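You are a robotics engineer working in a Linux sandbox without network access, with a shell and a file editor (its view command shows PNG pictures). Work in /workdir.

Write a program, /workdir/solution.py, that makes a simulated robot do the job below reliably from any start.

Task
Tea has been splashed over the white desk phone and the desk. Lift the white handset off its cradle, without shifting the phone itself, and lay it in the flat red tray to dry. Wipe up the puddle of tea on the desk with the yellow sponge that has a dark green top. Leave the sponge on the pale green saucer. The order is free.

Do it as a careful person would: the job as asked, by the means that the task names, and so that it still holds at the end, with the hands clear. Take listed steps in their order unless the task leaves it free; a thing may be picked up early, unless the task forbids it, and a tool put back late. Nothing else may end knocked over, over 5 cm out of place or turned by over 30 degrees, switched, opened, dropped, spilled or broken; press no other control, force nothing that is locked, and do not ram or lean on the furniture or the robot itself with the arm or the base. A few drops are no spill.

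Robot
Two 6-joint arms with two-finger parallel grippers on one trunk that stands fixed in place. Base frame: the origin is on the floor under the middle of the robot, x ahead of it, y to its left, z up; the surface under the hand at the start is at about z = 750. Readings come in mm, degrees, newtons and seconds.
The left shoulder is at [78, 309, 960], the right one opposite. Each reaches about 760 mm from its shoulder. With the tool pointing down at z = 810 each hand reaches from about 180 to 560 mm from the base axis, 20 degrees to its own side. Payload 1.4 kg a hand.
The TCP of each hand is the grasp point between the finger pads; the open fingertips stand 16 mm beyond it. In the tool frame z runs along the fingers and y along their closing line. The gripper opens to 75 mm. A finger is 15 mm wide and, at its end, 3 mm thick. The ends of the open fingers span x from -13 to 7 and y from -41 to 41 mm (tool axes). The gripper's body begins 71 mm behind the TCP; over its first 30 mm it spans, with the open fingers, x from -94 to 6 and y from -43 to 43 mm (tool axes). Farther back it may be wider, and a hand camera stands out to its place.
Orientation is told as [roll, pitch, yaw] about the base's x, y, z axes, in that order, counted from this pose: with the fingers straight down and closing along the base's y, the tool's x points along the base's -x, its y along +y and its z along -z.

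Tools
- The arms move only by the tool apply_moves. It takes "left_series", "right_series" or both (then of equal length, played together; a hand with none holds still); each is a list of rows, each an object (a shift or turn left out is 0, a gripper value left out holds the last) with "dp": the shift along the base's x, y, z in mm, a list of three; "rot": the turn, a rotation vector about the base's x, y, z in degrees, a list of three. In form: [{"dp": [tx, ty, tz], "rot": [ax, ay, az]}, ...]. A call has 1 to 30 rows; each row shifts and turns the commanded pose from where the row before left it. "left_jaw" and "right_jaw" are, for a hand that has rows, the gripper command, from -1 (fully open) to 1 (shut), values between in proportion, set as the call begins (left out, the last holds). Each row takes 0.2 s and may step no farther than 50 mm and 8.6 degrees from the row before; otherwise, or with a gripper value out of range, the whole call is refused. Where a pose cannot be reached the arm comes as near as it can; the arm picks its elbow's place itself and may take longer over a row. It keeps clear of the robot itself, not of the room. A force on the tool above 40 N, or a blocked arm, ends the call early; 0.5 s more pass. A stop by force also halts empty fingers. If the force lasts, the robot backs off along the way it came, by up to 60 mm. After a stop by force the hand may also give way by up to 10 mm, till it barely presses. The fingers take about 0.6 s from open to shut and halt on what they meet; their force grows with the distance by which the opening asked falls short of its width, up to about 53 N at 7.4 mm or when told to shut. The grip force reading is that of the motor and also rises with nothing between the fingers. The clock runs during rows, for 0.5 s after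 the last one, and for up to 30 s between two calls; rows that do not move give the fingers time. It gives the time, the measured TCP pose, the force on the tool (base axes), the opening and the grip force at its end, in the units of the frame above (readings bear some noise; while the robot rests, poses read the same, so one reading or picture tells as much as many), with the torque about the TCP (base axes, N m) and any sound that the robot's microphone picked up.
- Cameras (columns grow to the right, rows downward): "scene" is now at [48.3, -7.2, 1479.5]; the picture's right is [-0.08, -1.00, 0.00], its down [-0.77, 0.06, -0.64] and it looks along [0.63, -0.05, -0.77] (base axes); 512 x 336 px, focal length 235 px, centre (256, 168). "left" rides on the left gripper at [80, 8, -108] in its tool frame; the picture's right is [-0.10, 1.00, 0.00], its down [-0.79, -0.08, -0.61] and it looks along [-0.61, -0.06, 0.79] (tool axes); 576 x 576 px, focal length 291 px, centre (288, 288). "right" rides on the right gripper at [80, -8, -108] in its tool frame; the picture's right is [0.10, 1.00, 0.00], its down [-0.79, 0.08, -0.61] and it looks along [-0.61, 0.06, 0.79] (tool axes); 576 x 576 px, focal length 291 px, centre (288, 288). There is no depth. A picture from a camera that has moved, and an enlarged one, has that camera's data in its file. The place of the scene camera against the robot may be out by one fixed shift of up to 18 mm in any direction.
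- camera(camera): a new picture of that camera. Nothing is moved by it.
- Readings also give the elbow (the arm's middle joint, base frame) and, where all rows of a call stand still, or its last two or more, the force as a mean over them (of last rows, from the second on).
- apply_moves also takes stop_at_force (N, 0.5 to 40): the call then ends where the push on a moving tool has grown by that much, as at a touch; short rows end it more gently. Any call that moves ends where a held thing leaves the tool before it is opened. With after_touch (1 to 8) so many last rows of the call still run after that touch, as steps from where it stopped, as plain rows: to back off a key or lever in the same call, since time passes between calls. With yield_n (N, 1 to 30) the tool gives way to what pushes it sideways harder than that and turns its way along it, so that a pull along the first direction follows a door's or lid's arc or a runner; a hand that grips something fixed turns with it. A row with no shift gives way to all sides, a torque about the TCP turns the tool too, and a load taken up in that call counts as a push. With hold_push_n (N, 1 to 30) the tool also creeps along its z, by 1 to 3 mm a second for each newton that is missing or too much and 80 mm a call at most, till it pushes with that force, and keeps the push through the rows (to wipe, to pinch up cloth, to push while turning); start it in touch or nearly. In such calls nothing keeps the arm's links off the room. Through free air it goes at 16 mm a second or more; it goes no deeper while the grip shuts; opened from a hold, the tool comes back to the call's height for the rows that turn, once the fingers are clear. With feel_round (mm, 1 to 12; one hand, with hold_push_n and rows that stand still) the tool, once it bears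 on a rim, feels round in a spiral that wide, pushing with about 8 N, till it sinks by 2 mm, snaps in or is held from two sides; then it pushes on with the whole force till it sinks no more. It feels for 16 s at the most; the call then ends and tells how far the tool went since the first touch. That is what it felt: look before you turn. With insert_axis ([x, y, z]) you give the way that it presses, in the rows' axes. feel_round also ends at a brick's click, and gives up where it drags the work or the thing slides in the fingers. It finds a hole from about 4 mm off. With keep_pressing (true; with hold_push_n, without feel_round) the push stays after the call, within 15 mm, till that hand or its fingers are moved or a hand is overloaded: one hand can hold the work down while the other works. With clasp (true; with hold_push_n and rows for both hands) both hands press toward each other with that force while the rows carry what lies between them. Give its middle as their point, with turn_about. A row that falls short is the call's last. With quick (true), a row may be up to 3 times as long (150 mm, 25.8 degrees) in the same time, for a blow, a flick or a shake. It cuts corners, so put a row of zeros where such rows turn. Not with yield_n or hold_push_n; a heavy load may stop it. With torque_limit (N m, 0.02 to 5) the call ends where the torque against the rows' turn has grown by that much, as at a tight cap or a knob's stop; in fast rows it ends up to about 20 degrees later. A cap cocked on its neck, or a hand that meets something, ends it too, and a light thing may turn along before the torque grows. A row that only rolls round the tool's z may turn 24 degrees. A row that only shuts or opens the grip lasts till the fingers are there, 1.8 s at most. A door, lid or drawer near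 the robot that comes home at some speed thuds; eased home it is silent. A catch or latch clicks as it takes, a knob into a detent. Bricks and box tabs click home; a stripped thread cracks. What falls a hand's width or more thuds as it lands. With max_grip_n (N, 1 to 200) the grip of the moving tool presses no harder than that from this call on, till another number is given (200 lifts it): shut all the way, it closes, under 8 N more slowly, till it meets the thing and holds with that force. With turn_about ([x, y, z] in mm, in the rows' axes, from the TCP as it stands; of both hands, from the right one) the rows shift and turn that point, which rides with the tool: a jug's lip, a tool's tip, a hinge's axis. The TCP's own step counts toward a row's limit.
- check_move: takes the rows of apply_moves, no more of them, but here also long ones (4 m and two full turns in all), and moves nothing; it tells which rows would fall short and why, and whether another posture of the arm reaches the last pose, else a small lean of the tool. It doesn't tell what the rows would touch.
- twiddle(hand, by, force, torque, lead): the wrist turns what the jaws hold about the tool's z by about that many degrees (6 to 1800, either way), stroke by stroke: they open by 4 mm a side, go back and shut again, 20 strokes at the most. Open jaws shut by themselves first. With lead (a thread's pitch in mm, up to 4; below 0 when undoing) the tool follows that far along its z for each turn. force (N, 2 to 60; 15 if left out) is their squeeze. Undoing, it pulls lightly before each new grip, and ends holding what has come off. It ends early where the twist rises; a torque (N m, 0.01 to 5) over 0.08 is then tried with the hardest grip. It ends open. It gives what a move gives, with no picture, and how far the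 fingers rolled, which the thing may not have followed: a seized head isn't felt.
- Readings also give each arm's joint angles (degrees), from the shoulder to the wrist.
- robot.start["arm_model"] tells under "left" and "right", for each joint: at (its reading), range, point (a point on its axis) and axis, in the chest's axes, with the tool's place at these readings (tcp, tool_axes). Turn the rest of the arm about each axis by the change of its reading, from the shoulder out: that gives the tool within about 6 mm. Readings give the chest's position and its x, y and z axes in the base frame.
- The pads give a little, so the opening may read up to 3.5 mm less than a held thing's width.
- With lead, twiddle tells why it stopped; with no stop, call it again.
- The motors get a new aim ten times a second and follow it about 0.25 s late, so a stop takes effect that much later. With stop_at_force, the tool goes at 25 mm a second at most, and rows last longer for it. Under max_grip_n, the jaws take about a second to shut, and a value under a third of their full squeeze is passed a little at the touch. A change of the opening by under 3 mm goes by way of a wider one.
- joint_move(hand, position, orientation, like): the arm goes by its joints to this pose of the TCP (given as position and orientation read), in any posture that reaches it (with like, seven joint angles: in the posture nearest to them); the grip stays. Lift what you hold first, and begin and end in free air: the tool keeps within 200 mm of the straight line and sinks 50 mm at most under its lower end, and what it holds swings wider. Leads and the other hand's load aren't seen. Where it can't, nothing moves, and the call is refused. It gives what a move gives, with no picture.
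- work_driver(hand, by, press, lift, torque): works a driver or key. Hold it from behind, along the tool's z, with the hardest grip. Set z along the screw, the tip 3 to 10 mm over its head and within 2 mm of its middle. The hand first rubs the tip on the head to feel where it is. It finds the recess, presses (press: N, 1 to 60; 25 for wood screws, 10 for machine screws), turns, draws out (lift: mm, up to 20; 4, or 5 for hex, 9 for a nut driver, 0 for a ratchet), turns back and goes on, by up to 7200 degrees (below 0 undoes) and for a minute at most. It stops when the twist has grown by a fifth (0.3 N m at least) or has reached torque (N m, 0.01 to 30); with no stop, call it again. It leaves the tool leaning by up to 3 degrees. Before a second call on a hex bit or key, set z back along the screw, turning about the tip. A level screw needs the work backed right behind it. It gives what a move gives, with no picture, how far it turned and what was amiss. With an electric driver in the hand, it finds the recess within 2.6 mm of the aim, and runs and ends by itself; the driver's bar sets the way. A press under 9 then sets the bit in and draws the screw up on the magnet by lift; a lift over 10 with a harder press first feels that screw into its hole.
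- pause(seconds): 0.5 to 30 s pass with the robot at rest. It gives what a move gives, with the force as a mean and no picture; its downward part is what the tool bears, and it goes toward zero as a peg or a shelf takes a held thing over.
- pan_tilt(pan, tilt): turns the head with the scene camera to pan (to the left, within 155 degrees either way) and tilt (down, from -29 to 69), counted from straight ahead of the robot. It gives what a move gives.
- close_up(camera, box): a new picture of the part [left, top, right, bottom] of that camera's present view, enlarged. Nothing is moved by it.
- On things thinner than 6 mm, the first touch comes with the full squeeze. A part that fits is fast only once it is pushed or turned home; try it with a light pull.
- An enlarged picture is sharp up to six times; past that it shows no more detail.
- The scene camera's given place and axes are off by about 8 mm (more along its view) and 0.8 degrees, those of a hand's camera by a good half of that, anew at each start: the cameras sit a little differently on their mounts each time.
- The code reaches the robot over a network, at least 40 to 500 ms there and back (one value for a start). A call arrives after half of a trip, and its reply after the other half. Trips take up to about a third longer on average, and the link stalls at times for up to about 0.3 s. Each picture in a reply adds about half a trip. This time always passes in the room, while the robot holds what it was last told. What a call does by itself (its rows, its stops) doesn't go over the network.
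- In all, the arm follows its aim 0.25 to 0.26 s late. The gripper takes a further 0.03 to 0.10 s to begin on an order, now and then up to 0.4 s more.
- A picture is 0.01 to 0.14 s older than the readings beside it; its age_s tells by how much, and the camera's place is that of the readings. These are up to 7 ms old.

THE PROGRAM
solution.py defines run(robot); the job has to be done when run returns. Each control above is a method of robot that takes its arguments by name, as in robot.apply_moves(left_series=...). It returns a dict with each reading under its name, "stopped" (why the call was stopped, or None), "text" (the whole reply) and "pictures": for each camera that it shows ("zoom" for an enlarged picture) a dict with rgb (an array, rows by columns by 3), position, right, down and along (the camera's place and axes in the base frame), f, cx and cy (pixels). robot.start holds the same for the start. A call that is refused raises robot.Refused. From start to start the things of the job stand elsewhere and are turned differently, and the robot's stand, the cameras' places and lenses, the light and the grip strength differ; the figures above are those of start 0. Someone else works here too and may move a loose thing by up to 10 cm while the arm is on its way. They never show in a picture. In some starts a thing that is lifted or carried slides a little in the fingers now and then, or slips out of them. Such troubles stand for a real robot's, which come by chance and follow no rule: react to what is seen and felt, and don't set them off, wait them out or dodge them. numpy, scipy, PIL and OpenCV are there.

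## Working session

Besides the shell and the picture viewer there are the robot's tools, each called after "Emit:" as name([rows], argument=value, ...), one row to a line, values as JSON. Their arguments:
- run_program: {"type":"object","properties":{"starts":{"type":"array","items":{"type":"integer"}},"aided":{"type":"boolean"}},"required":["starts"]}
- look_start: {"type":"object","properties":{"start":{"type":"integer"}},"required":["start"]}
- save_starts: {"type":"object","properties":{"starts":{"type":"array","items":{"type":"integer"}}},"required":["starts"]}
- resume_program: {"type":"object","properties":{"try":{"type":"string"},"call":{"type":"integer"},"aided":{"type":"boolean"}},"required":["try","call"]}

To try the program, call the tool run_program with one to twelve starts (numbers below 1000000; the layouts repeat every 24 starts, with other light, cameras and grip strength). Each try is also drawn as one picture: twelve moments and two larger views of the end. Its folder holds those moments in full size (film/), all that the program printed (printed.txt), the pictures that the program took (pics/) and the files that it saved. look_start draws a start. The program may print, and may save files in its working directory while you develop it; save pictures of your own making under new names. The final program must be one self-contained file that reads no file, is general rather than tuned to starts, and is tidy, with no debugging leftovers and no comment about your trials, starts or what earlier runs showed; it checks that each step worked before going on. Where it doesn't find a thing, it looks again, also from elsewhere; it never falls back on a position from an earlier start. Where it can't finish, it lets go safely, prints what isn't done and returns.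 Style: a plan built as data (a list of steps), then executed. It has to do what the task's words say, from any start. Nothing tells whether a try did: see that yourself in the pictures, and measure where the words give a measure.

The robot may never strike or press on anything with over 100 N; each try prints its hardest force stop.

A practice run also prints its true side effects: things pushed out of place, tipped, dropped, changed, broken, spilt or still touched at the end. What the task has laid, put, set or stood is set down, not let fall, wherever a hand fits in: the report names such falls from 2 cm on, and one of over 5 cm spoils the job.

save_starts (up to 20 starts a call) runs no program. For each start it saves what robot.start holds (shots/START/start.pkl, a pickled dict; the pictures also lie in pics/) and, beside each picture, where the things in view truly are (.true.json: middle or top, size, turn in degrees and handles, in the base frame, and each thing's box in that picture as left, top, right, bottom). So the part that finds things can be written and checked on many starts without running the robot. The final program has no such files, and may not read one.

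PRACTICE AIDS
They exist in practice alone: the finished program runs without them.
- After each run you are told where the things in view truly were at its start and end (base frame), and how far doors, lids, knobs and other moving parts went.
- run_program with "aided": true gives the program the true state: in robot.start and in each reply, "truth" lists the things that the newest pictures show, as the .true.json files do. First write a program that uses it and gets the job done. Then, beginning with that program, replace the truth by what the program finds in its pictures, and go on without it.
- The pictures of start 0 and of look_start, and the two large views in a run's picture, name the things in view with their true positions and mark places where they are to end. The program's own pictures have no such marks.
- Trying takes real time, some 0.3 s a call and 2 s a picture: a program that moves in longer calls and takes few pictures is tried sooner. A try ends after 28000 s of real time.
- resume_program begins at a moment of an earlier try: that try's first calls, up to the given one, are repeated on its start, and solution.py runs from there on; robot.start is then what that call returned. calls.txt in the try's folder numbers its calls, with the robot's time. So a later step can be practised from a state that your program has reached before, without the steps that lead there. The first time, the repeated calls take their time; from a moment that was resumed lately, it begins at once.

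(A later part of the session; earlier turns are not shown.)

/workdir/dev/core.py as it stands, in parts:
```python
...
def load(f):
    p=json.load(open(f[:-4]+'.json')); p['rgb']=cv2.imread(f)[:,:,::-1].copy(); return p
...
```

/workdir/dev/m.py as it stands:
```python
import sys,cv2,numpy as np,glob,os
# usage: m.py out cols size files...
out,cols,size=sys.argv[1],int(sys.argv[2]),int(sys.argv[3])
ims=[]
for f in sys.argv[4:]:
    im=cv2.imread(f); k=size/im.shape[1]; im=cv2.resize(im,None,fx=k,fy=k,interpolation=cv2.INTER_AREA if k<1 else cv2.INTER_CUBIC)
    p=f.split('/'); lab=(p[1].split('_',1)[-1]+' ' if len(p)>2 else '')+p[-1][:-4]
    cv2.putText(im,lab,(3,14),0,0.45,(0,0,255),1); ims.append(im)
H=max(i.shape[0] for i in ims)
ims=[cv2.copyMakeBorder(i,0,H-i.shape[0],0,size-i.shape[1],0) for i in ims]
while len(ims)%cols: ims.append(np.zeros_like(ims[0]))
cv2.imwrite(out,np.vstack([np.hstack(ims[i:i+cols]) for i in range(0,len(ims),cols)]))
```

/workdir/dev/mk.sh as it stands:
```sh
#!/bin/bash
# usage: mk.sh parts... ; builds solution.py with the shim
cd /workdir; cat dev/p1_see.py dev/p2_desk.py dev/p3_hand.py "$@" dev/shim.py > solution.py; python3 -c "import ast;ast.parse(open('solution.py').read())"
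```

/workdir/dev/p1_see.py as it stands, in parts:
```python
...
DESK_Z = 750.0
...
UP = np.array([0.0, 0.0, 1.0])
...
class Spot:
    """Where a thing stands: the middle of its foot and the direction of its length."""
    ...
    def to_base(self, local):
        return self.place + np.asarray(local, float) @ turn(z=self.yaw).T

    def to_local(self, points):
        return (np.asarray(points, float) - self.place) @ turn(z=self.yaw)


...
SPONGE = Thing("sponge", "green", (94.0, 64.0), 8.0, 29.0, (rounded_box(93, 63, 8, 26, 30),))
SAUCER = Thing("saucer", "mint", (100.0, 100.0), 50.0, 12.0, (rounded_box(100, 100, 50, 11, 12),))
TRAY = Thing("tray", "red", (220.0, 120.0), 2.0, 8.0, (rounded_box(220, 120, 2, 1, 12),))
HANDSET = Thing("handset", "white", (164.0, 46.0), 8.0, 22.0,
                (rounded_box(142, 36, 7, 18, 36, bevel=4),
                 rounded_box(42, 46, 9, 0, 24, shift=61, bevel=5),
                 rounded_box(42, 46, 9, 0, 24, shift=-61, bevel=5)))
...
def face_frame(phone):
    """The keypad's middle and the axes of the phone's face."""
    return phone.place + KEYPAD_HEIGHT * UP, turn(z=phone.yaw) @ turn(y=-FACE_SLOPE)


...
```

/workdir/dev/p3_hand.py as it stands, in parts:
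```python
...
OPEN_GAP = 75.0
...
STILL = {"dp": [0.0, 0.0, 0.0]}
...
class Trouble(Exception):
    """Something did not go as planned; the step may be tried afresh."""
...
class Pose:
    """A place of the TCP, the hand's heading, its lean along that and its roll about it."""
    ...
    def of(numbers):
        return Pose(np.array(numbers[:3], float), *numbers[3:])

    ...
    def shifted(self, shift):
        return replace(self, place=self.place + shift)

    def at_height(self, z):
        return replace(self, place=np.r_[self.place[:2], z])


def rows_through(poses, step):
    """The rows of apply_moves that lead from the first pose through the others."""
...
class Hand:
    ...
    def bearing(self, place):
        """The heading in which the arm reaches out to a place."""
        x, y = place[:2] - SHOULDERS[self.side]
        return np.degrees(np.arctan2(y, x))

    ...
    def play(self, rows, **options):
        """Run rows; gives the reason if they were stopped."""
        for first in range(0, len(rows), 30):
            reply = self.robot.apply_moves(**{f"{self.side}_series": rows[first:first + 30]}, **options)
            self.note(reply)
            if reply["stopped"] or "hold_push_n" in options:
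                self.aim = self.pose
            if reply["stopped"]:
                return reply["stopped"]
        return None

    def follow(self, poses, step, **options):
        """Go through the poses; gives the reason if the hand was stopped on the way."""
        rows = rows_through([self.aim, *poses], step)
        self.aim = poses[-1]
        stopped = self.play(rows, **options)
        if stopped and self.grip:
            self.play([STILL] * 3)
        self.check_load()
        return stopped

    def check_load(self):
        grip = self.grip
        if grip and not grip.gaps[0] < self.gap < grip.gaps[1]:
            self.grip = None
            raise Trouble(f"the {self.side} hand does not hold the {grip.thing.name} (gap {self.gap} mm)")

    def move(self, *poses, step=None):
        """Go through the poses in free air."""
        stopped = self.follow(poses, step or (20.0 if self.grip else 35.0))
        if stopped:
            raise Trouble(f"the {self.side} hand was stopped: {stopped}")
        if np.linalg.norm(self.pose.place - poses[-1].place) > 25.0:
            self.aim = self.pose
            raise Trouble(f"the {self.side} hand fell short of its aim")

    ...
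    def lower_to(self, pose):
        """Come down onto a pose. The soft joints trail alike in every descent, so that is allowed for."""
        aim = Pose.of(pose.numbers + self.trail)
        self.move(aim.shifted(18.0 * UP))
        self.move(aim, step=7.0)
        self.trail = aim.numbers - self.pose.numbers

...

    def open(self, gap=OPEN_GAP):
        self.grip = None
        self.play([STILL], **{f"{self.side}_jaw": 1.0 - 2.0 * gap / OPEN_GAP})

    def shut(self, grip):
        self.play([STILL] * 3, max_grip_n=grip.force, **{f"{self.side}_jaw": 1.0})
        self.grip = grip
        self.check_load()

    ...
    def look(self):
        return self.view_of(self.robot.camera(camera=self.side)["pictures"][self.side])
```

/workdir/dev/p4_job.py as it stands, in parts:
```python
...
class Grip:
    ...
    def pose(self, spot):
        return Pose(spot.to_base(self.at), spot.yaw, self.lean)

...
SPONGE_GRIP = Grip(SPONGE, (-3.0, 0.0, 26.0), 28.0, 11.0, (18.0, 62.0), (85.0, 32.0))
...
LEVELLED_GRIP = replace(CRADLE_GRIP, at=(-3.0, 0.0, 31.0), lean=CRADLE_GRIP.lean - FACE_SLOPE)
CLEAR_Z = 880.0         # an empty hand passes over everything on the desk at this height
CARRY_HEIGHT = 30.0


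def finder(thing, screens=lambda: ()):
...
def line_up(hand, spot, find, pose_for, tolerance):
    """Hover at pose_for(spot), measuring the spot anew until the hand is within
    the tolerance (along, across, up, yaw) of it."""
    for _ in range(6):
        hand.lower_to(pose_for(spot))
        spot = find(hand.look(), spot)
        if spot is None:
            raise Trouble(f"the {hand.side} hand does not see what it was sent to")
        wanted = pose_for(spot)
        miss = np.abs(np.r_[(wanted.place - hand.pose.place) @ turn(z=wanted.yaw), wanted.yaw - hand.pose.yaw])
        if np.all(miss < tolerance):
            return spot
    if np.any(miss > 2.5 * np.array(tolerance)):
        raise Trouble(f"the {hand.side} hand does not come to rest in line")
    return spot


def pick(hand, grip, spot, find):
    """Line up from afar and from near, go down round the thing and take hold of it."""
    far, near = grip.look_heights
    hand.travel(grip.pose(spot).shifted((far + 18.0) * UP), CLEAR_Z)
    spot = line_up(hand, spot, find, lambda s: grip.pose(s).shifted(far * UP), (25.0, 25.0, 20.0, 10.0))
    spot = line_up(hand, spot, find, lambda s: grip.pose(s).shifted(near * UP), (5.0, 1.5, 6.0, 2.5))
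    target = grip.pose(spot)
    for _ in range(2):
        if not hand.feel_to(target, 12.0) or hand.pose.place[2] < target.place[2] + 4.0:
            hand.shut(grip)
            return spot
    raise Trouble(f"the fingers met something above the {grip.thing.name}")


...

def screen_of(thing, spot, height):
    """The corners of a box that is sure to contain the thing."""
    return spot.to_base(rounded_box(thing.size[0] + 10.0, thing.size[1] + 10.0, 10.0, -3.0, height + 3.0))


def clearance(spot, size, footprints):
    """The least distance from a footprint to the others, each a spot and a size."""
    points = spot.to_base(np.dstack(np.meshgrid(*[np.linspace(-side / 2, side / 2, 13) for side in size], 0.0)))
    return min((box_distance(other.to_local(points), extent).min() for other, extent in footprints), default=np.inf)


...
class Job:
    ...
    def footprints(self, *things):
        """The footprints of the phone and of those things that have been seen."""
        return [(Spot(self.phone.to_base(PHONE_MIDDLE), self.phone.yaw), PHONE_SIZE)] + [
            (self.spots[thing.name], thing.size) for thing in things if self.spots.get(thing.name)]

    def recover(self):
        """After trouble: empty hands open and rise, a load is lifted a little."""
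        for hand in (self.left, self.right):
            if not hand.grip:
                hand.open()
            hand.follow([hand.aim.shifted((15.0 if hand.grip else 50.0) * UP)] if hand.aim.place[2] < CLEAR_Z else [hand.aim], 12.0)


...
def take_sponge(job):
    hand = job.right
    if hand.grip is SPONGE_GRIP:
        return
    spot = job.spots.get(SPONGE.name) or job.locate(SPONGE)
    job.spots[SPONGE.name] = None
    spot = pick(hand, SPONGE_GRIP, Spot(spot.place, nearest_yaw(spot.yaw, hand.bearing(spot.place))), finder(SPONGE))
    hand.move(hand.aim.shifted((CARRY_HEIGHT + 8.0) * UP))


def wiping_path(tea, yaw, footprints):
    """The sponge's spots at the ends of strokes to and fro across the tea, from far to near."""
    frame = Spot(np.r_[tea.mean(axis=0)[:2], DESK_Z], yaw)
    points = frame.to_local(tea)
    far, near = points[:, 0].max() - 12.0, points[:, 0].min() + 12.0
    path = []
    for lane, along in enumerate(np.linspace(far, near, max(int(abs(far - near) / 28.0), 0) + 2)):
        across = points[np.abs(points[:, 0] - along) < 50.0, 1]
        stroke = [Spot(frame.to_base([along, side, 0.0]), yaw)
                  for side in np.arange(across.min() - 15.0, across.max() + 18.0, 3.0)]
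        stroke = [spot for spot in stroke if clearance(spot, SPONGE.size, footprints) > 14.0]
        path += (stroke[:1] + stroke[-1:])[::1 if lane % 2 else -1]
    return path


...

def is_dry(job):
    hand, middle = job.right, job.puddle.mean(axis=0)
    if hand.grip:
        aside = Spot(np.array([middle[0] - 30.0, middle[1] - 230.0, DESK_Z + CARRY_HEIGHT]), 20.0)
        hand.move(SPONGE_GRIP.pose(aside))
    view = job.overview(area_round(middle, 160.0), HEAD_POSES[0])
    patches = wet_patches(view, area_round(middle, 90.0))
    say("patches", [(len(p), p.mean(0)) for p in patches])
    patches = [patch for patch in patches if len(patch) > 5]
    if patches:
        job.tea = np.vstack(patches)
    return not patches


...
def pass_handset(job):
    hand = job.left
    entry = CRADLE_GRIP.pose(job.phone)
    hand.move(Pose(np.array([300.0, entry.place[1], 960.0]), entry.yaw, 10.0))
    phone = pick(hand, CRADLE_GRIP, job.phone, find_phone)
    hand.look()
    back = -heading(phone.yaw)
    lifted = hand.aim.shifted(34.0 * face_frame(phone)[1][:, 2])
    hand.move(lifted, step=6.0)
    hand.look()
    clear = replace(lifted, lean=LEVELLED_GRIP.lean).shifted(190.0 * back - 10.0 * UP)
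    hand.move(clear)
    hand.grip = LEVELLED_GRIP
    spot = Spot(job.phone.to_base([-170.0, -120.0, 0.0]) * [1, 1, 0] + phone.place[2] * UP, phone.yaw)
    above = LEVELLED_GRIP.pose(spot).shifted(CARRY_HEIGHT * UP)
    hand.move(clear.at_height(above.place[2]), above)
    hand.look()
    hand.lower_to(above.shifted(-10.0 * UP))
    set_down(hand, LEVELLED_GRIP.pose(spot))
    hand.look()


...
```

```bash
cd /workdir; cat > dev/lg.sh <<'E'
#!/bin/bash
# usage: lg.sh run [from to]; compact log
sed -e 's/apply_moves //; s/_series//; s/camera camera=/cam /; s/  */ /g; s/\[ /[/g; s/np.float64//g; s/array//g; s/\.0\b//g; s/insert_axis=[^]]*]//; s/ key=[^]]*]//; s/stop_at_force/saf/' runs/$1*/log.txt | sed -n "${2:-1},${3:-9999}p" | cut -c1-${W:-230}
E
chmod +x dev/lg.sh; dev/lg.sh 008 12 200 | grep -v "^[0-9]* cam scene" | sed 's/handset=\[569, 225, 811\] y-87 t13//; s/saucer=\[477, -310, 756\]//; s/tray=\[600, -120, 756\] y-90 t0//'
```

```text
6 right=18r [162.1 470.1 -195. ] -> t16.5 [394.5 51. 821. ] [45.9 20.8 -0.1] F[-0.8, -0.7, 2.5] gap75 f0.1
7 cam right  sponge=[474, -108, 766] top782 
 puddle_shift [-12. 0. 0.]
===== wipe up the tea
8 right=8r [83.1 -144.9 64. ] -> t19.3 [473.2 -96.5 874. ] [68.6 27.4 0.1] F[0.2, 0.2, -0.5] gap75 f0.1
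9 right=1r [0. 0. 0.] -> t20.2 [473.3 -96.9 874.1] [68.6 27.4 0.1] F[-1, -0.5, -0.9] gap75 f0.2
10 right=3r [0. 0. -18.] -> t21.5 [476.7 -95.6 867.3] [68.7 28.2 -0.8] F[-0.3, -0.4, 2.2] gap75 f0.1
11 cam right  sponge=[474, -108, 766] top782  
 find_thing sponge (([475.1, -100.9, 756.5]), (71))
12 right=2r [-2.6 -8.1 -34.8] -> t24.4 [473.6 -102.2 832. ] [71.2 28.1 0. ] F[-0.5, 0.1, 3] gap75 f0
13 right=3r [0. 0. -18.] -> t25.7 [473.5 -102.6 813.4] [71.2 28.1 0. ] F[-3.6, -0.3, 3.5] gap75 f0
14 cam right  sponge=[474, -108, 766] top782  
 find_thing sponge (([474.8, -102.1, 755.8]), (70.7))
15 right=7r [0.3 -2.3 -31.6] saf=12 -> t28.4 [474.6 -104.1 782.2] [70.9 28.1 0.1] F[1.2, 0.6, 1] gap75 f0
16 right=3r [0. 0. 0.] max_grip_n=11 right_jaw=1 -> t32 [473.1 -104.7 780.5] [71. 28. 0.5] F[-1.3, -0.2, 1.3] gap42.4 f6.6
17 right=2r [0. 0. 38.] -> t33.5 [467. -107.2 804.9] [71. 26.9 1.8] F[0.9, 0.4, -1.4] gap39.8 f6.5
18 right=14r [-107.4 239. -8.6] -> t37.1 [365.6 132.4 809.3] [47.6 28.4 0. ] F[-3.4, -6.9, 0.4] gap39.8 f7.1
19 right=7r [-0.2 1.3 -33.3] saf=8 -> t38.1 [365.2 132.5 807.9] [47.6 28.3 0.1] F[0.5, 0.7, -0.8] gap39.8 f6.9 STOP stopped in row 2 (right hand): the force on the tool changed by as much as was asked; the commanded pose now lies 
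20 right=3r [0. 0. 0.] -> t39.4 [363.7 130.6 807.8] [47.4 27.8 -0.1] F[-1.3, -1.3, -0.2] gap39.8 f6.5
21 right=1r [0.2 1.2 0. ] hold_push_n=3  -> t40.2 [364.6 132.4 810.5] [47.4 27.9 -0.1] F[-3.2, -5.6, -0.5] gap39.8 f6.9
22 right=7r [51.7 -45.3 0. ] hold_push_n=3  -> t42.2 [416.7 90.5 793.5] [47.2 28.3 -0.3] F[-2.3, -0.2, 1.7] gap39.8 f7.1
23 right=8r [32.1 -65.6 0. ] hold_push_n=3  -> t44.5 [442.4 56.6 781.4] [50.6 32. 4.2] F[-2.4, 4.4, 5.1] gap39.9 f8.2
24 right=12r [-93.1 59.5 0. ] hold_push_n=3  -> t47.5 [390.1 91.4 778.6] [42.6 30.9 -6.7] F[5.6, 0.9, 5.2] gap39.9 f7.3
25 right=6r [-57. 7. 0.] hold_push_n=3  -> t49.4 [351.8 106. 778.1] [46.6 31.1 -2.5] F[7, 0, 6.8] gap39.9 f7.8
26 right=13r [80.9 -98.7 0. ] hold_push_n=3  -> t52.6 [385.4 48.9 776. ] [55.2 29.5 10.2] F[-3, 4.8, 7.2] gap37 f7.4
27 right=7r [31.2 -59.2 0. ] hold_push_n=3  -> t54.6 [419.4 -4.5 773.2] [46.6 28.2 2.5] F[-1, 7.5, 8.3] gap37 f9.6
28 right=14r [-102.4 85.3 0. ] hold_push_n=3  -> t58.1 [367.6 28.8 777.3] [38.4 29.4 -13.3] F[5.5, -3.1, 7.7] gap35 f6.6
29 right=4r [-50.6 52. 28.7] -> t59.5 [282.4 73.9 780.4] [51.9 21.5 2. ] F[1.4, -3.2, 3.2] gap35.2 f9.2
30 left=1r [0. 0. 0.] left_jaw=-1 -> t60.4 [231.5 419.6 1008.3] [20.3 0.3 -0.1] F[0.5, 0.6, 0.4] gap75 f0
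31 left=1r [0. 0. 0.] -> t61.2 [231.5 419.6 1008.3] [20.3 0.3 -0.1] F[0.3, -0.4, 1] gap75 f0.1
32 right=2r [0. 0. 15.] -> t62.2 [271.7 72.4 784.1] [52.3 19.5 4.1] F[2.4, 0.5, -0.9] gap35.2 f9.1
===== wipe up the tea
33 right=6r [83. 59.8 10.6] -> t64.2 [337.9 130.4 799. ] [49.5 24. 3.7] F[-4.8, -5.9, -0.2] gap34.7 f8
34 left=1r [0. 0. 0.] left_jaw=-1 -> t65 [231.5 419.6 1008.3] [20.3 0.3 -0.1] F[0.7, 0.4, -0.5] gap75 f0.1
35 left=1r [0. 0. 0.] -> t65.8 [231.5 419.6 1008.3] [20.3 0.3 -0.1] F[-1.3, -0.8, 0] gap75 f0
36 right=2r [0. 0. 15.] -> t66.9 [336.5 127.4 803.8] [49.3 22.6 3.6] F[1.8, 4, -1.9] gap34.7 f8.1
===== wipe up the tea
37 right=2r [27.5 3.3 -8. ] -> t68 [364.2 133. 808.2] [47. 27.9 0.2] F[-6.2, -6.7, 1] gap34.7 f8.2
38 right=7r [1.2 0.7 -32.2] saf=8 -> t70.5 [367.8 138. 787.5] [47.5 28.6 0.2] F[0.4, 0.9, 0.7] gap34.7 f9 STOP stopped in row 7 (right hand): the force on the tool changed by as much as was asked; the commanded pose now lies on th
39 right=3r [0. 0. 0.] -> t71.8 [367.8 138.1 787.6] [47.5 28.6 0.2] F[-0.3, 0.5, 1] gap34.7 f8.8
40 right=1r [-2.4 -4.3 0. ] hold_push_n=3  -> t72.6 [368. 137.5 787.4] [47.4 28.9 0.2] F[4.7, 8.4, 0.8] gap34.7 f8.4
41 right=7r [48.3 -50.4 0. ] hold_push_n=3  -> t74.6 [409.6 107. 781.6] [49.1 30.6 2.7] F[-3.3, 1.5, 4.1] gap35.2 f9
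42 right=10r [39.2 -82.1 0. ] hold_push_n=3  -> t77.3 [447.8 55.3 777.1] [50.4 32.4 2.5] F[-1.5, 8.5, 5.9] gap35 f10.4
43 right=12r [-98.5 60.8 0. ] hold_push_n=3  -> t80.3 [409.2 76.5 777.3] [39.2 31.8 -9.2] F[5.2, -3.8, 7.1] gap34.8 f8.1
44 right=8r [-76.1 21.9 0. ] hold_push_n=3  -> t82.5 [347.3 104.6 776.3] [47.7 30.2 -2.6] F[8.5, -1.2, 8] gap35 f8.4
45 right=13r [85.4 -97.3 0. ] hold_push_n=3  -> t85.8 [376. 50.1 775.9] [56.7 28.6 11.5] F[-3.8, 7.1, 7.4] gap34.5 f7.9
46 right=8r [40.6 -60.4 0. ] hold_push_n=3  -> t88.1 [413.9 -7.2 772.6] [46.5 26.7 3.3] F[-2.1, 7.4, 11.2] gap35 f9.1
47 right=14r [-96.9 88. 0. ] hold_push_n=3  -> t91.5 [366.7 23. 777.2] [37.7 28.6 -13.7] F[6, -3.6, 7.6] gap34.5 f7.4
48 right=5r [-49.7 57.8 28.8] -> t93.3 [279.9 75.2 781.2] [52.1 21.6 2.4] F[1.3, -3.8, 4.4] gap34.5 f9.7
49 left=1r [0. 0. 0.] left_jaw=-1 -> t94.2 [231.6 419.6 1008.3] [20.2 0.2 -0.1] F[0.1, -0.2, -0.5] gap75 f0.1
50 left=1r [0. 0. 0.] -> t95.1 [231.6 419.6 1008.3] [20.2 0.2 -0.1] F[-0.1, -0.7, -0.1] gap75 f0.2
51 right=2r [0. 0. 15.] -> t96.1 [270.7 73.7 785. ] [52.5 19.7 3.7] F[1.8, 0, -1.4] gap34.2 f8.7
===== leave the sponge on the saucer
52 right=21r [195.9 -370. 21.8] -> t101.2 [454.8 -297.8 809.4] [1.9 24.4 2.8] F[1.6, 0.2, 0.8] gap34.1 f8.8
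53 right=1r [-0.9 -0.4 12.8] -> t102 [447.9 -298. 811.6] [2.1 22.7 3.8] F[1.6, 0.8, -4.6] gap34.1 f9.2
54 left=1r [0. 0. 0.] left_jaw=-1 -> t102.9 [231.5 419.6 1008.3] [20.2 0.2 -0.1] F[0.8, 0.6, -0.1] gap75 f0.1
55 left=1r [0. 0. 0.] -> t103.7 [231.5 419.6 1008.3] [20.2 0.2 -0.1] F[-0.2, 0.1, -0.2] gap75 f0
56 right=2r [0. 0. 15.] -> t104.8 [449.6 -297.9 827.8] [2.1 23.1 3.8] F[-0.8, 0.4, -2.7] gap34.1 f9.1
===== lift the handset off its cradle
57 left=6r [70. -176.5 -50. ] -> t106.7 [300.8 243.2 959.3] [4.4 10.2 -0.4] F[3.1, 1.4, 2.2] gap75 f0.1
58 left=10r [264.2 0. -23.3] -> t109.3 [563.3 240.5 939.5] [4.5 28.6 -0.5] F[-6.5, 0.1, -1.4] gap75 f0
59 left=1r [0. 0. 0.] -> t110.2 [563.3 240.6 939.5] [4.5 28.6 -0.5] F[-5.1, -0.4, -1.3] gap75 f0.1
60 left=3r [0. 0. -18.] -> t111.5 [566. 241.4 925.7] [4.5 28.8 -0.5] F[3.3, -0.5, 3.1] gap75 f0.1
61 cam left handset=[569, 223, 811] y-85 t13 sponge=[453, -296, 811] top830 
 find_phone (([550.6, 131.7, 747.1]), (3.9))
62 left=2r [4.2 -13.6 -46.9] -> t114 [570.2 230.3 878.2] [3.6 28.1 -0.2] F[-2.5, 0.9, 1.4] gap75 f0
63 left=3r [0. 0. -18.] -> t115.3 [571.2 230.3 861.1] [3.5 28.1 -0.2] F[0.1, 0.3, 1.8] gap75 f0.1
64 cam left handset=[569, 223, 811] y-85 t13 sponge=[453, -296, 811] top830 
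 find_phone (([548.4, 126.5, 747.9]), (3.4))
65 left=1r [-2.3 -8. 18.6] -> t117.4 [565.1 222.4 867.6] [3.4 26.6 0.5] F[-6.2, 2, -1.8] gap75 f0
66 left=3r [0. 0. -18.] -> t118.7 [569.2 221.2 861.3] [3.4 27.8 0.2] F[0.5, 0.1, 2] gap75 f0.1
67 cam left handset=[569, 223, 811] y-85 t13 sponge=[453, -296, 811] top830 
 find_phone (([549.1, 126.4, 747.5]), (3.8))
68 left=9r [-0.3 1.2 -40.1] saf=12 -> t122.5 [569.7 221.8 821.3] [3.7 28.2 0. ] F[0.9, 0.3, 2] gap75 f0
69 left=3r [0. 0. 0.] max_grip_n=30 left_jaw=1 -> t125.5 [570. 221.3 820.5] [4. 28.3 -0.1] F[-2.7, 0.4, 1.9] gap35.9 f26
70 cam left handset=[569, 224, 811] y-86 t13 sponge=[454, -296, 812] top831 
71 left=6r [-7.6 -0.5 33.1] -> t127.6 [559.2 223.2 835.5] [4.2 26.6 0.4] F[7.5, -2.2, -3.3] gap35.9 f26.3
72 cam left handset=[558, 226, 825] y-85 t11 sponge=[454, -296, 812] top831 
73 left=10r [-189.6 -12.5 -10. ] -> t130.5 [369.1 212. 831.2] [4.2 14.3 1.1] F[5.3, 0.5, -2.3] gap35.9 f26
74 left=12r [13.2 -195.4 -29. ] -> t133.6 [380.9 15.7 805.9] [3.6 14.8 -0.2] F[-4.9, 4.8, -1.3] gap35.9 f26
75 cam left handset=[380, 23, 797] y-85 t1 sponge=[454, -296, 812] top831 
76 left=1r [-3. 0.7 1.1] -> t134.8 [378. 16.4 806.2] [3.9 14.1 0.5] F[0.9, -0.2, -1.5] gap35.9 f26.6
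77 left=3r [0. 0. -18.] -> t136.1 [379.3 15.2 791.5] [4. 14.2 0.3] F[-3.5, 3.7, 0.7] gap35.9 f26.1
78 left=4r [2.5 -0.6 -18. ] saf=8 -> t137.5 [383.9 13.1 777.1] [4. 15.4 -0.3] F[-1.2, 0.2, 2.2] gap35.9 f26.3
79 left=1r [0. 0. 0.] left_jaw=-0.7573333333333334 -> t138.6 [383.9 13.1 777.1] [4.1 15.4 -0.3] F[0.2, 0.6, 1.6] gap65.9 f0.1
80 left=4r [0. 0. 45.] -> t140 [379.5 16.9 809.3] [4.1 14.5 0.7] F[1.1, -1.5, -3.8] gap65.9 f0
81 left=1r [0. 0. 0.] left_jaw=-1 -> t141.1 [379.9 16.7 810.2] [4.1 14.6 0.6] F[1.1, -1.1, -2] gap74.6 f0.1
82 cam left handset=[384, 20, 768] y-85 t0 sponge=[455, -296, 813] top832 
83 left=19r [-151.4 405.3 191.5] -> t145.7 [229. 420.2 1007.1] [20.3 0.3 0.2] F[-2.7, -3.2, -3.4] gap74.6 f0
85 close_up camera=scene box=[95, 95, 447, 271] handset=[384, 20, 768] y-85 t0 sponge=[455, -296, 813] top832  
 find_thing handset (([389.3, 35.9, 750. ]), (8.2))
===== lay the handset in the tray
87 close_up camera=scene box=[95, 95, 447, 271] handset=[384, 20, 768] y-85 t0 sponge=[455, -296, 813] top832  
 find_thing tray (([603.8, -102.6, 750. ]), (90.8))
88 right=21r [-61.6 333.5 64.4] -> t152.7 [391.5 33.3 900.6] [8.8 26.3 0.7] F[-3.6, -3.2, -0.7] gap34.1 f9.1
89 right=1r [-0.9 -0.4 -5.2] -> t153.5 [393.1 34.6 898.6] [8.7 26.5 1.2] F[1.1, 0.9, 1.3] gap34.1 f8.5
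90 right=3r [0. 0. -18.] -> t154.8 [392.7 34.7 881.6] [8.7 26.4 1.1] F[-0.7, 0.5, 1] gap34.1 f8.7
91 cam right handset=[384, 20, 768] y-85 t0 sponge=[402, 25, 862] top882 
 find_thing handset (([422.5, 19.1, 734.6]), (5))
92 right=2r [26.8 -15.9 -6. ] -> t157.1 [417.6 18.6 872.4] [5.4 25. -0.1] F[-8, -6.5, -1.1] gap34.1 f8.3
93 right=3r [0. 0. -18.] -> t158.3 [419.4 20.4 857.3] [5.3 25.1 0. ] F[-0.6, 1.2, 1.5] gap34.1 f8.8
94 cam right handset=[384, 20, 768] y-85 t0 sponge=[427, 12, 838] top859 
 find_thing handset (([393.5, 29.6, 728.9]), (8.8))
95 right=2r [-28.8 8.7 12.6] -> t160.3 [388.7 25. 855.8] [8.4 23.6 -1. ] F[1.4, 1.2, -1.9] gap34.1 f8.2
96 right=3r [0. 0. -18.] -> t161.6 [390.9 27.6 849. ] [8.4 24.6 -0.1] F[0.8, 0.3, 1] gap34.1 f9
97 cam right handset=[384, 20, 768] y-85 t0 sponge=[400, 17, 830] top850 
 find_thing handset (([345.4, 28.2, 735.5]), (6.5))
98 right=3r [-48.5 0.3 27.5] -> t163.9 [341.4 28.5 869.6] [7. 24.5 0. ] F[4.6, 7.5, -0.9] gap34.1 f8.8
99 right=3r [0. 0. -18.] -> t165.1 [341.6 29.1 860.2] [7. 25.1 0.6] F[0.7, 1.4, 1.2] gap34.1 f9.3
100 cam right handset=[384, 20, 768] y-85 t0 sponge=[352, 18, 841] top861 
 find_thing handset None
101 left=1r [0. 0. 0.] left_jaw=-1 -> t166.6 [229.1 420.6 1007.6] [20.3 0.5 0.2] F[-1.1, -1.5, -1.3] gap74.6 f0.1
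102 left=1r [0. 0. 0.] -> t167.5 [229.1 420.6 1007.6] [20.3 0.5 0.2] F[-1.2, -1.3, -1.7] gap74.6 f0
103 right=2r [0. 0. 15.] -> t168.6 [338.3 24.7 862.8] [7. 24. -0.5] F[-0.2, -0.7, -1.9] gap34.1 f8.8
```

```bash
cd /workdir; grep -E "^(19|21|22|23|38|68|78) " runs/008_start0/log.txt | sed 's/.*gap[0-9.]* f[0-9.]*//' | cut -c1-600; ls runs/008_start0/pics | grep png | tr '\n' ' '; P=runs/008_start0/pics; python3 dev/m.py dev/a.png 4 400 $(ls $P/*_left.png | tail -7) $(ls $P/*_zoom.png | tail -1)
```

```text
 STOP stopped in row 2 (right hand): the force on the tool changed by as much as was asked; the commanded pose now lies on the row's line, as far along as the tool got TEXT stopped in row 2 (right hand): the force on the tool changed by as much as was asked; the commanded pose now lies on the row's line, as far along as the tool got



 STOP stopped in row 7 (right hand): the force on the tool changed by as much as was asked; the commanded pose now lies on the row's line, as far along as the tool got TEXT stopped in row 7 (right hand): the force on the tool changed by as much as was asked; the commanded pose now lies on the row's line, as far along as the tool got


000_left.png 000_right.png 000_scene.png 005_scene.png 006_zoom.png 009_right.png 013_right.png 017_right.png 078_left.png 082_left.png 085_left.png 089_left.png 091_left.png 095_left.png 103_left.png 106_scene.png 107_zoom.png 108_scene.png 109_zoom.png 114_right.png 117_right.png 120_right.png 124_right.png 
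```

View /workdir/dev/a.png

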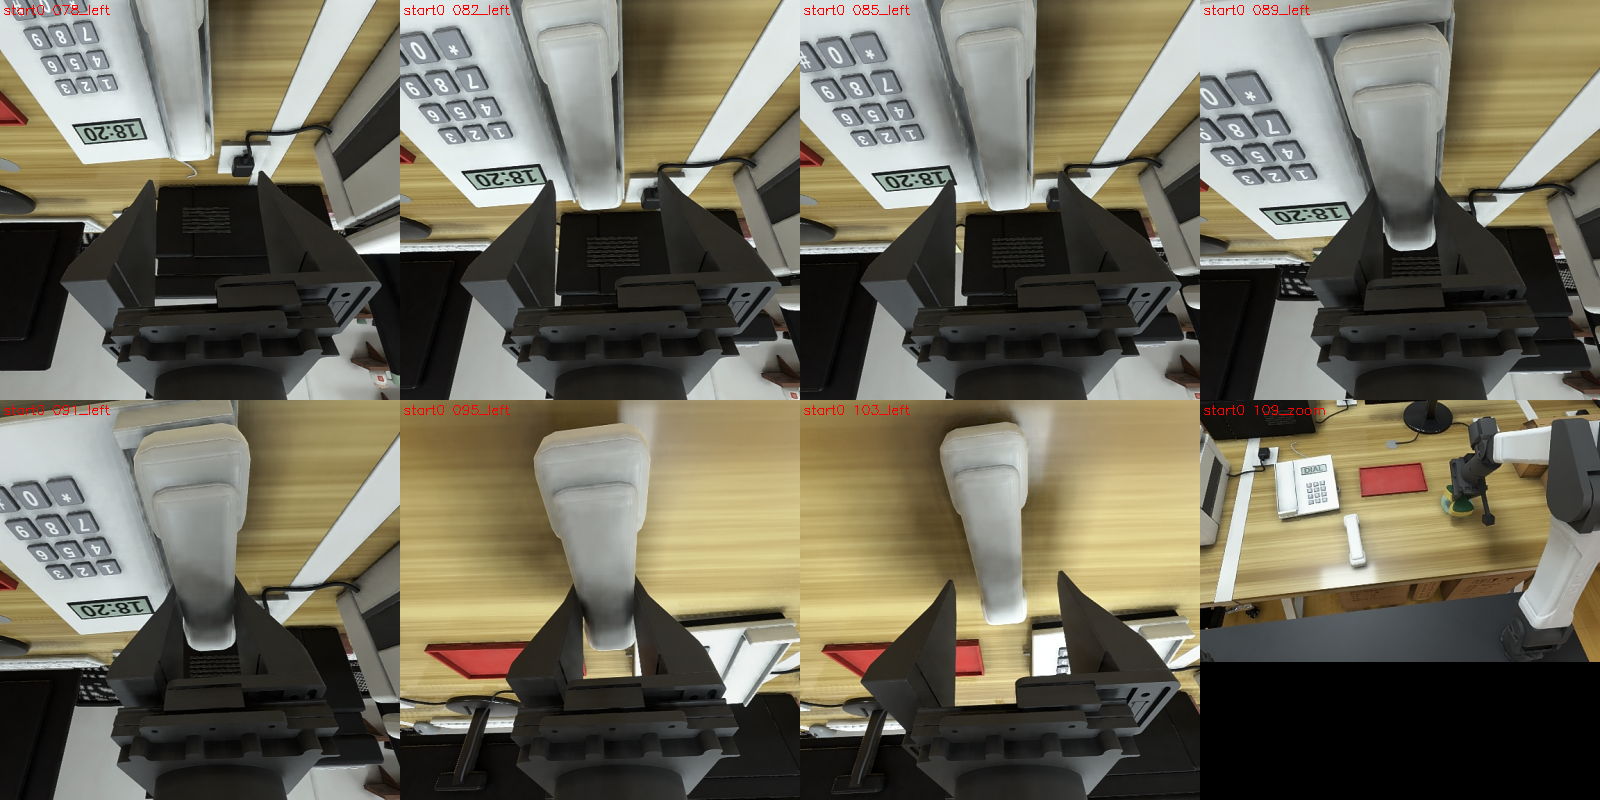

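```bash
cd /workdir; python3 - <<'E'
s=open('/workdir/dev/p3_hand.py').read()
s=s.replace('''            if reply["stopped"] or "hold_push_n" in options:
                self.aim = self.pose
            if reply["stopped"]:
                return reply["stopped"]
''','''            if reply["stopped"]:
                self.aim = self.pose
                return reply["stopped"]
''')
a=s.index('    def follow('); b=s.index('    def check_load')
s=s[:a]+s[b:]
a=s.index('    def move('); b=s.index('    def open(')
s=s[:a]+'''    def move(self, *poses, step=None, slack=30.0):
        """Send the hand through the poses. It has to arrive, and still hold its load."""
        rows = rows_through([self.aim, *poses], step or (20.0 if self.grip else 35.0))
        self.aim = poses[-1]
        stopped = self.play(rows)
        if stopped and self.grip:
            self.play([STILL] * 4)
        self.check_load()
        if stopped:
            raise Trouble(f"the {self.side} hand was stopped: {stopped}")
        if np.linalg.norm(self.pose.place - self.aim.place) > slack:
            raise Trouble(f"the {self.side} hand fell short of its aim")

    def travel(self, pose, height):
        """Go to a pose by way of a height."""
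        self.move(self.aim.at_height(max(height, self.aim.place[2])), pose.at_height(max(height, pose.place[2])), pose)

    def sink_to(self, pose):
        """Go on down to a pose; gives the height by which the hand stays above it.

        The soft joints trail alike in every descent, so that is allowed for."""
        self.move(Pose.of(pose.numbers + self.trail), step=7.0)
        return self.pose.place[2] - pose.place[2]

    def hover_at(self, pose):
        """Come down onto a pose in free air, and learn how the joints trail there."""
        self.move(Pose.of(pose.numbers + self.trail).shifted(22.0 * UP))
        self.sink_to(pose)
        self.trail = self.aim.numbers - self.pose.numbers

    def lift(self, height):
        """Rise until the hand reads that much higher."""
        goal = self.pose.place[2] + height
        for _ in range(3):
            if self.pose.place[2] < goal - 3.0:
                self.move(self.aim.shifted((goal - self.pose.place[2] + 5.0) * UP), step=8.0)

'''+s[b:]
open('/workdir/dev/p3_hand.py','w').write(s)

s=open('/workdir/dev/p4_job.py').read()
s=s.replace("hand.lower_to(","hand.hover_at(")
a=s.index('    target = grip.pose(spot)\n'); b=s.index('def screen_of')
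s=s[:a]+'''    if hand.sink_to(grip.pose(spot)) > 5.0:
        raise Trouble(f"the fingers met something above the {grip.thing.name}")
    hand.shut(grip)
    return spot


def set_down(hand, pose):
    """Lower the load to about this pose until it is borne, let go of it and rise clear."""
    for depth in (4.0, 9.0, 14.0):
        if hand.sink_to(pose.shifted(-depth * UP)) > 1.5:
            break
    hand.open(min(hand.gap + 30.0, OPEN_GAP) if hand.grip.thing is HANDSET else OPEN_GAP)
    hand.lift(40.0)
    hand.open()


'''+s[b:]
s=s.replace("(far + 18.0)","(far + 22.0)")
s=s.replace("hand.move(hand.aim.shifted((CARRY_HEIGHT + 8.0) * UP))","hand.lift(CARRY_HEIGHT)")
s=s.replace('''            hand.follow([hand.aim.shifted((15.0 if hand.grip else 50.0) * UP)] if hand.aim.place[2] < CLEAR_Z else [hand.aim], 12.0)
''','''            if hand.pose.place[2] < CLEAR_Z:
                hand.lift(15.0 if hand.grip else 50.0)
''')
a=s.index('def wiping_path'); b=s.index('def is_dry')
s=s[:a]+'''def strokes_over(tea, yaw, footprints):
    """The sponge's first and last spot for each of the strokes, side by side, that cover the tea.

    Every stroke pulls toward the arm, and begins where the sponge is clear of other things."""
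    frame = Spot(np.r_[tea.mean(axis=0)[:2], DESK_Z], yaw)
    along, across, _ = frame.to_local(tea).T
    lanes = int(np.ptp(across) / LANE_WIDTH) + 1
    strokes = []
    for side in (across.min() + across.max()) / 2 + LANE_WIDTH * (np.arange(lanes) - (lanes - 1) / 2):
        reached = along[np.abs(across - side) < LANE_WIDTH]
        if len(reached):
            spots = [Spot(frame.to_base([ahead, side, 0.0]), yaw)
                     for ahead in np.arange(reached.max() - 5.0, reached.min() - 45.0, -2.0)]
            spots = [spot for spot in spots if clearance(spot, SPONGE.size, footprints) > 20.0]
            strokes += [(spots[0], spots[-1])] if spots else []
    return strokes


def wipe(job):
    take_sponge(job)
    hand = job.right
    for stroke in strokes_over(job.tea, hand.bearing(job.tea.mean(axis=0)), job.footprints(TRAY, SAUCER)):
        start, end = (SPONGE_GRIP.pose(spot) for spot in stroke)
        hand.hover_at(start.shifted(18.0 * UP))
        hand.sink_to(start.shifted(-3.0 * UP))
        hand.move(hand.aim.shifted(end.place - start.place), step=10.0, slack=60.0)
        hand.move(end.shifted((CARRY_HEIGHT + 8.0) * UP))
        hand.look()


'''+s[b:]
s=s.replace("CARRY_HEIGHT = 30.0\n","CARRY_HEIGHT = 30.0\nLANE_WIDTH = 30.0\n")
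s=s.replace('''    lifted = hand.aim.shifted(34.0 * face_frame(phone)[1][:, 2])
    hand.move(lifted, step=6.0)
    hand.look()
    clear = replace(lifted, lean=LEVELLED_GRIP.lean).shifted(190.0 * back - 10.0 * UP)
''','''    hand.lift(24.0)
    hand.look()
    clear = replace(hand.aim, lean=LEVELLED_GRIP.lean).shifted(195.0 * back - 15.0 * UP)
''')
open('/workdir/dev/p4_job.py','w').write(s)
E
dev/mk.sh dev/p4_job.py
```

```text
(no output)
```

Emit:
run_program(starts=[0], aided=true)

```text
start 0: the program crashed; ended at 141 s after 98 calls; force stops 0; side effects: none; picture: runs/009_start0/film.png
truly, at the start (base frame, mm): cordless phone handset middle [569.0, 225.0, 811.0], turned -87.0 degrees; void card tray bed top [600.0, -120.0, 754.0], turned -90.0 degrees; sponge middle [474.0, -108.0, 766.0]; saucer middle [477.0, -310.0, 756.0], turned 61.0 degrees; white printer scanner lid middle [570.0, 558.0, 921.0], turned to -0.0 degrees (shut 0.0, open 80.0); white printer middle [568.0, 578.0, 841.0], turned -178.0 degrees; void card tray middle [600.0, -120.0, 756.0], turned -90.0 degrees; desk phone hash key middle [518.0, 105.0, 784.0], slid to -0.0 (shut 0.0, open 2.0); desk phone nine key middle [537.0, 106.0, 788.0], slid to -0.0 (shut 0.0, open 2.0); desk phone zero key middle [517.0, 126.0, 783.0], slid to -0.0 (shut 0.0, open 2.0); desk phone six key middle [556.0, 107.0, 792.0], slid to -0.0 (shut 0.0, open 2.0); desk phone eight key middle [536.0, 127.0, 788.0], slid to -0.0 (shut 0.0, open 2.0); desk phone star key middle [516.0, 147.0, 783.0], slid to -0.0 (shut 0.0, open 2.0); desk phone three key middle [575.0, 109.0, 797.0], slid to -0.0 (shut 0.0, open 2.0); desk phone five key middle [555.0, 128.0, 792.0], slid to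 -0.0 (shut 0.0, open 2.0); desk phone seven key middle [535.0, 148.0, 787.0], slid to -0.0 (shut 0.0, open 2.0)
truly, at the end (base frame, mm): cordless phone handset middle [570.0, 227.0, 811.0], turned -87.0 degrees; void card tray bed top [600.0, -120.0, 754.0], turned -90.0 degrees; sponge middle [483.0, -310.0, 778.0]; saucer middle [477.0, -310.0, 756.0], turned 61.0 degrees; white printer scanner lid middle [570.0, 558.0, 921.0], turned to -0.0 degrees (shut 0.0, open 80.0); white printer middle [568.0, 578.0, 841.0], turned -178.0 degrees
truly, parts that move: white printer scanner lid turns from 0 (shut) to 80 (open) degrees: -0 at the start, -0 to -0 on the way, -0 at the end; desk phone hash key slides from 0 (shut) to 2 (open) mm: -0 at the start, -0 to -0 on the way, -0 at the end; desk phone nine key slides from 0 (shut) to 2 (open) mm: -0 at the start, -0 to -0 on the way, -0 at the end; desk phone zero key slides from 0 (shut) to 2 (open) mm: -0 at the start, -0 to -0 on the way, -0 at the end; desk phone six key slides from 0 (shut) to 2 (open) mm: -0 at the start, -0 to -0 on the way, -0 at the end; desk phone eight key slides from 0 (shut) to 2 (open) mm: -0 at the start, -0 to -0 on the way, -0 at the end; desk phone star key slides from 0 (shut) to 2 (open) mm: -0 at the start, -0 to -0 on the way, -0 at the end; desk phone three key slides from 0 (shut) to 2 (open) mm: -0 at the start, -0 to -0 on the way, -0 at the end
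Trouble while trying to leave the sponge on the saucer: the saucer is not to be seen
Not done: leave the sponge on the saucer
Trouble while trying to lift the handset off its cradle: the left hand does not hold the handset (gap 59.1 mm)
Not done: lift the handset off its cradle
Traceback (most recent call last):
  File "solution.py", line 1024, in run
    _run(_Spy(robot))
    ~~~~^^^^^^^^^^^^^
  File "solution.py", line 945, in run
    if not carry_out(job, step):
           ~~~~~~~~~^^^^^^^^^^^
  File "solution.py", line 933, in carry_out
    step.act(job)
    ~~~~~~~~^^^^^
  File "solution.py", line 887, in lay_handset
    spot = job.spots[HANDSET.name]
           ~~~~~~~~~^^^^^^^^^^^^^^
KeyError: 'handset'
```

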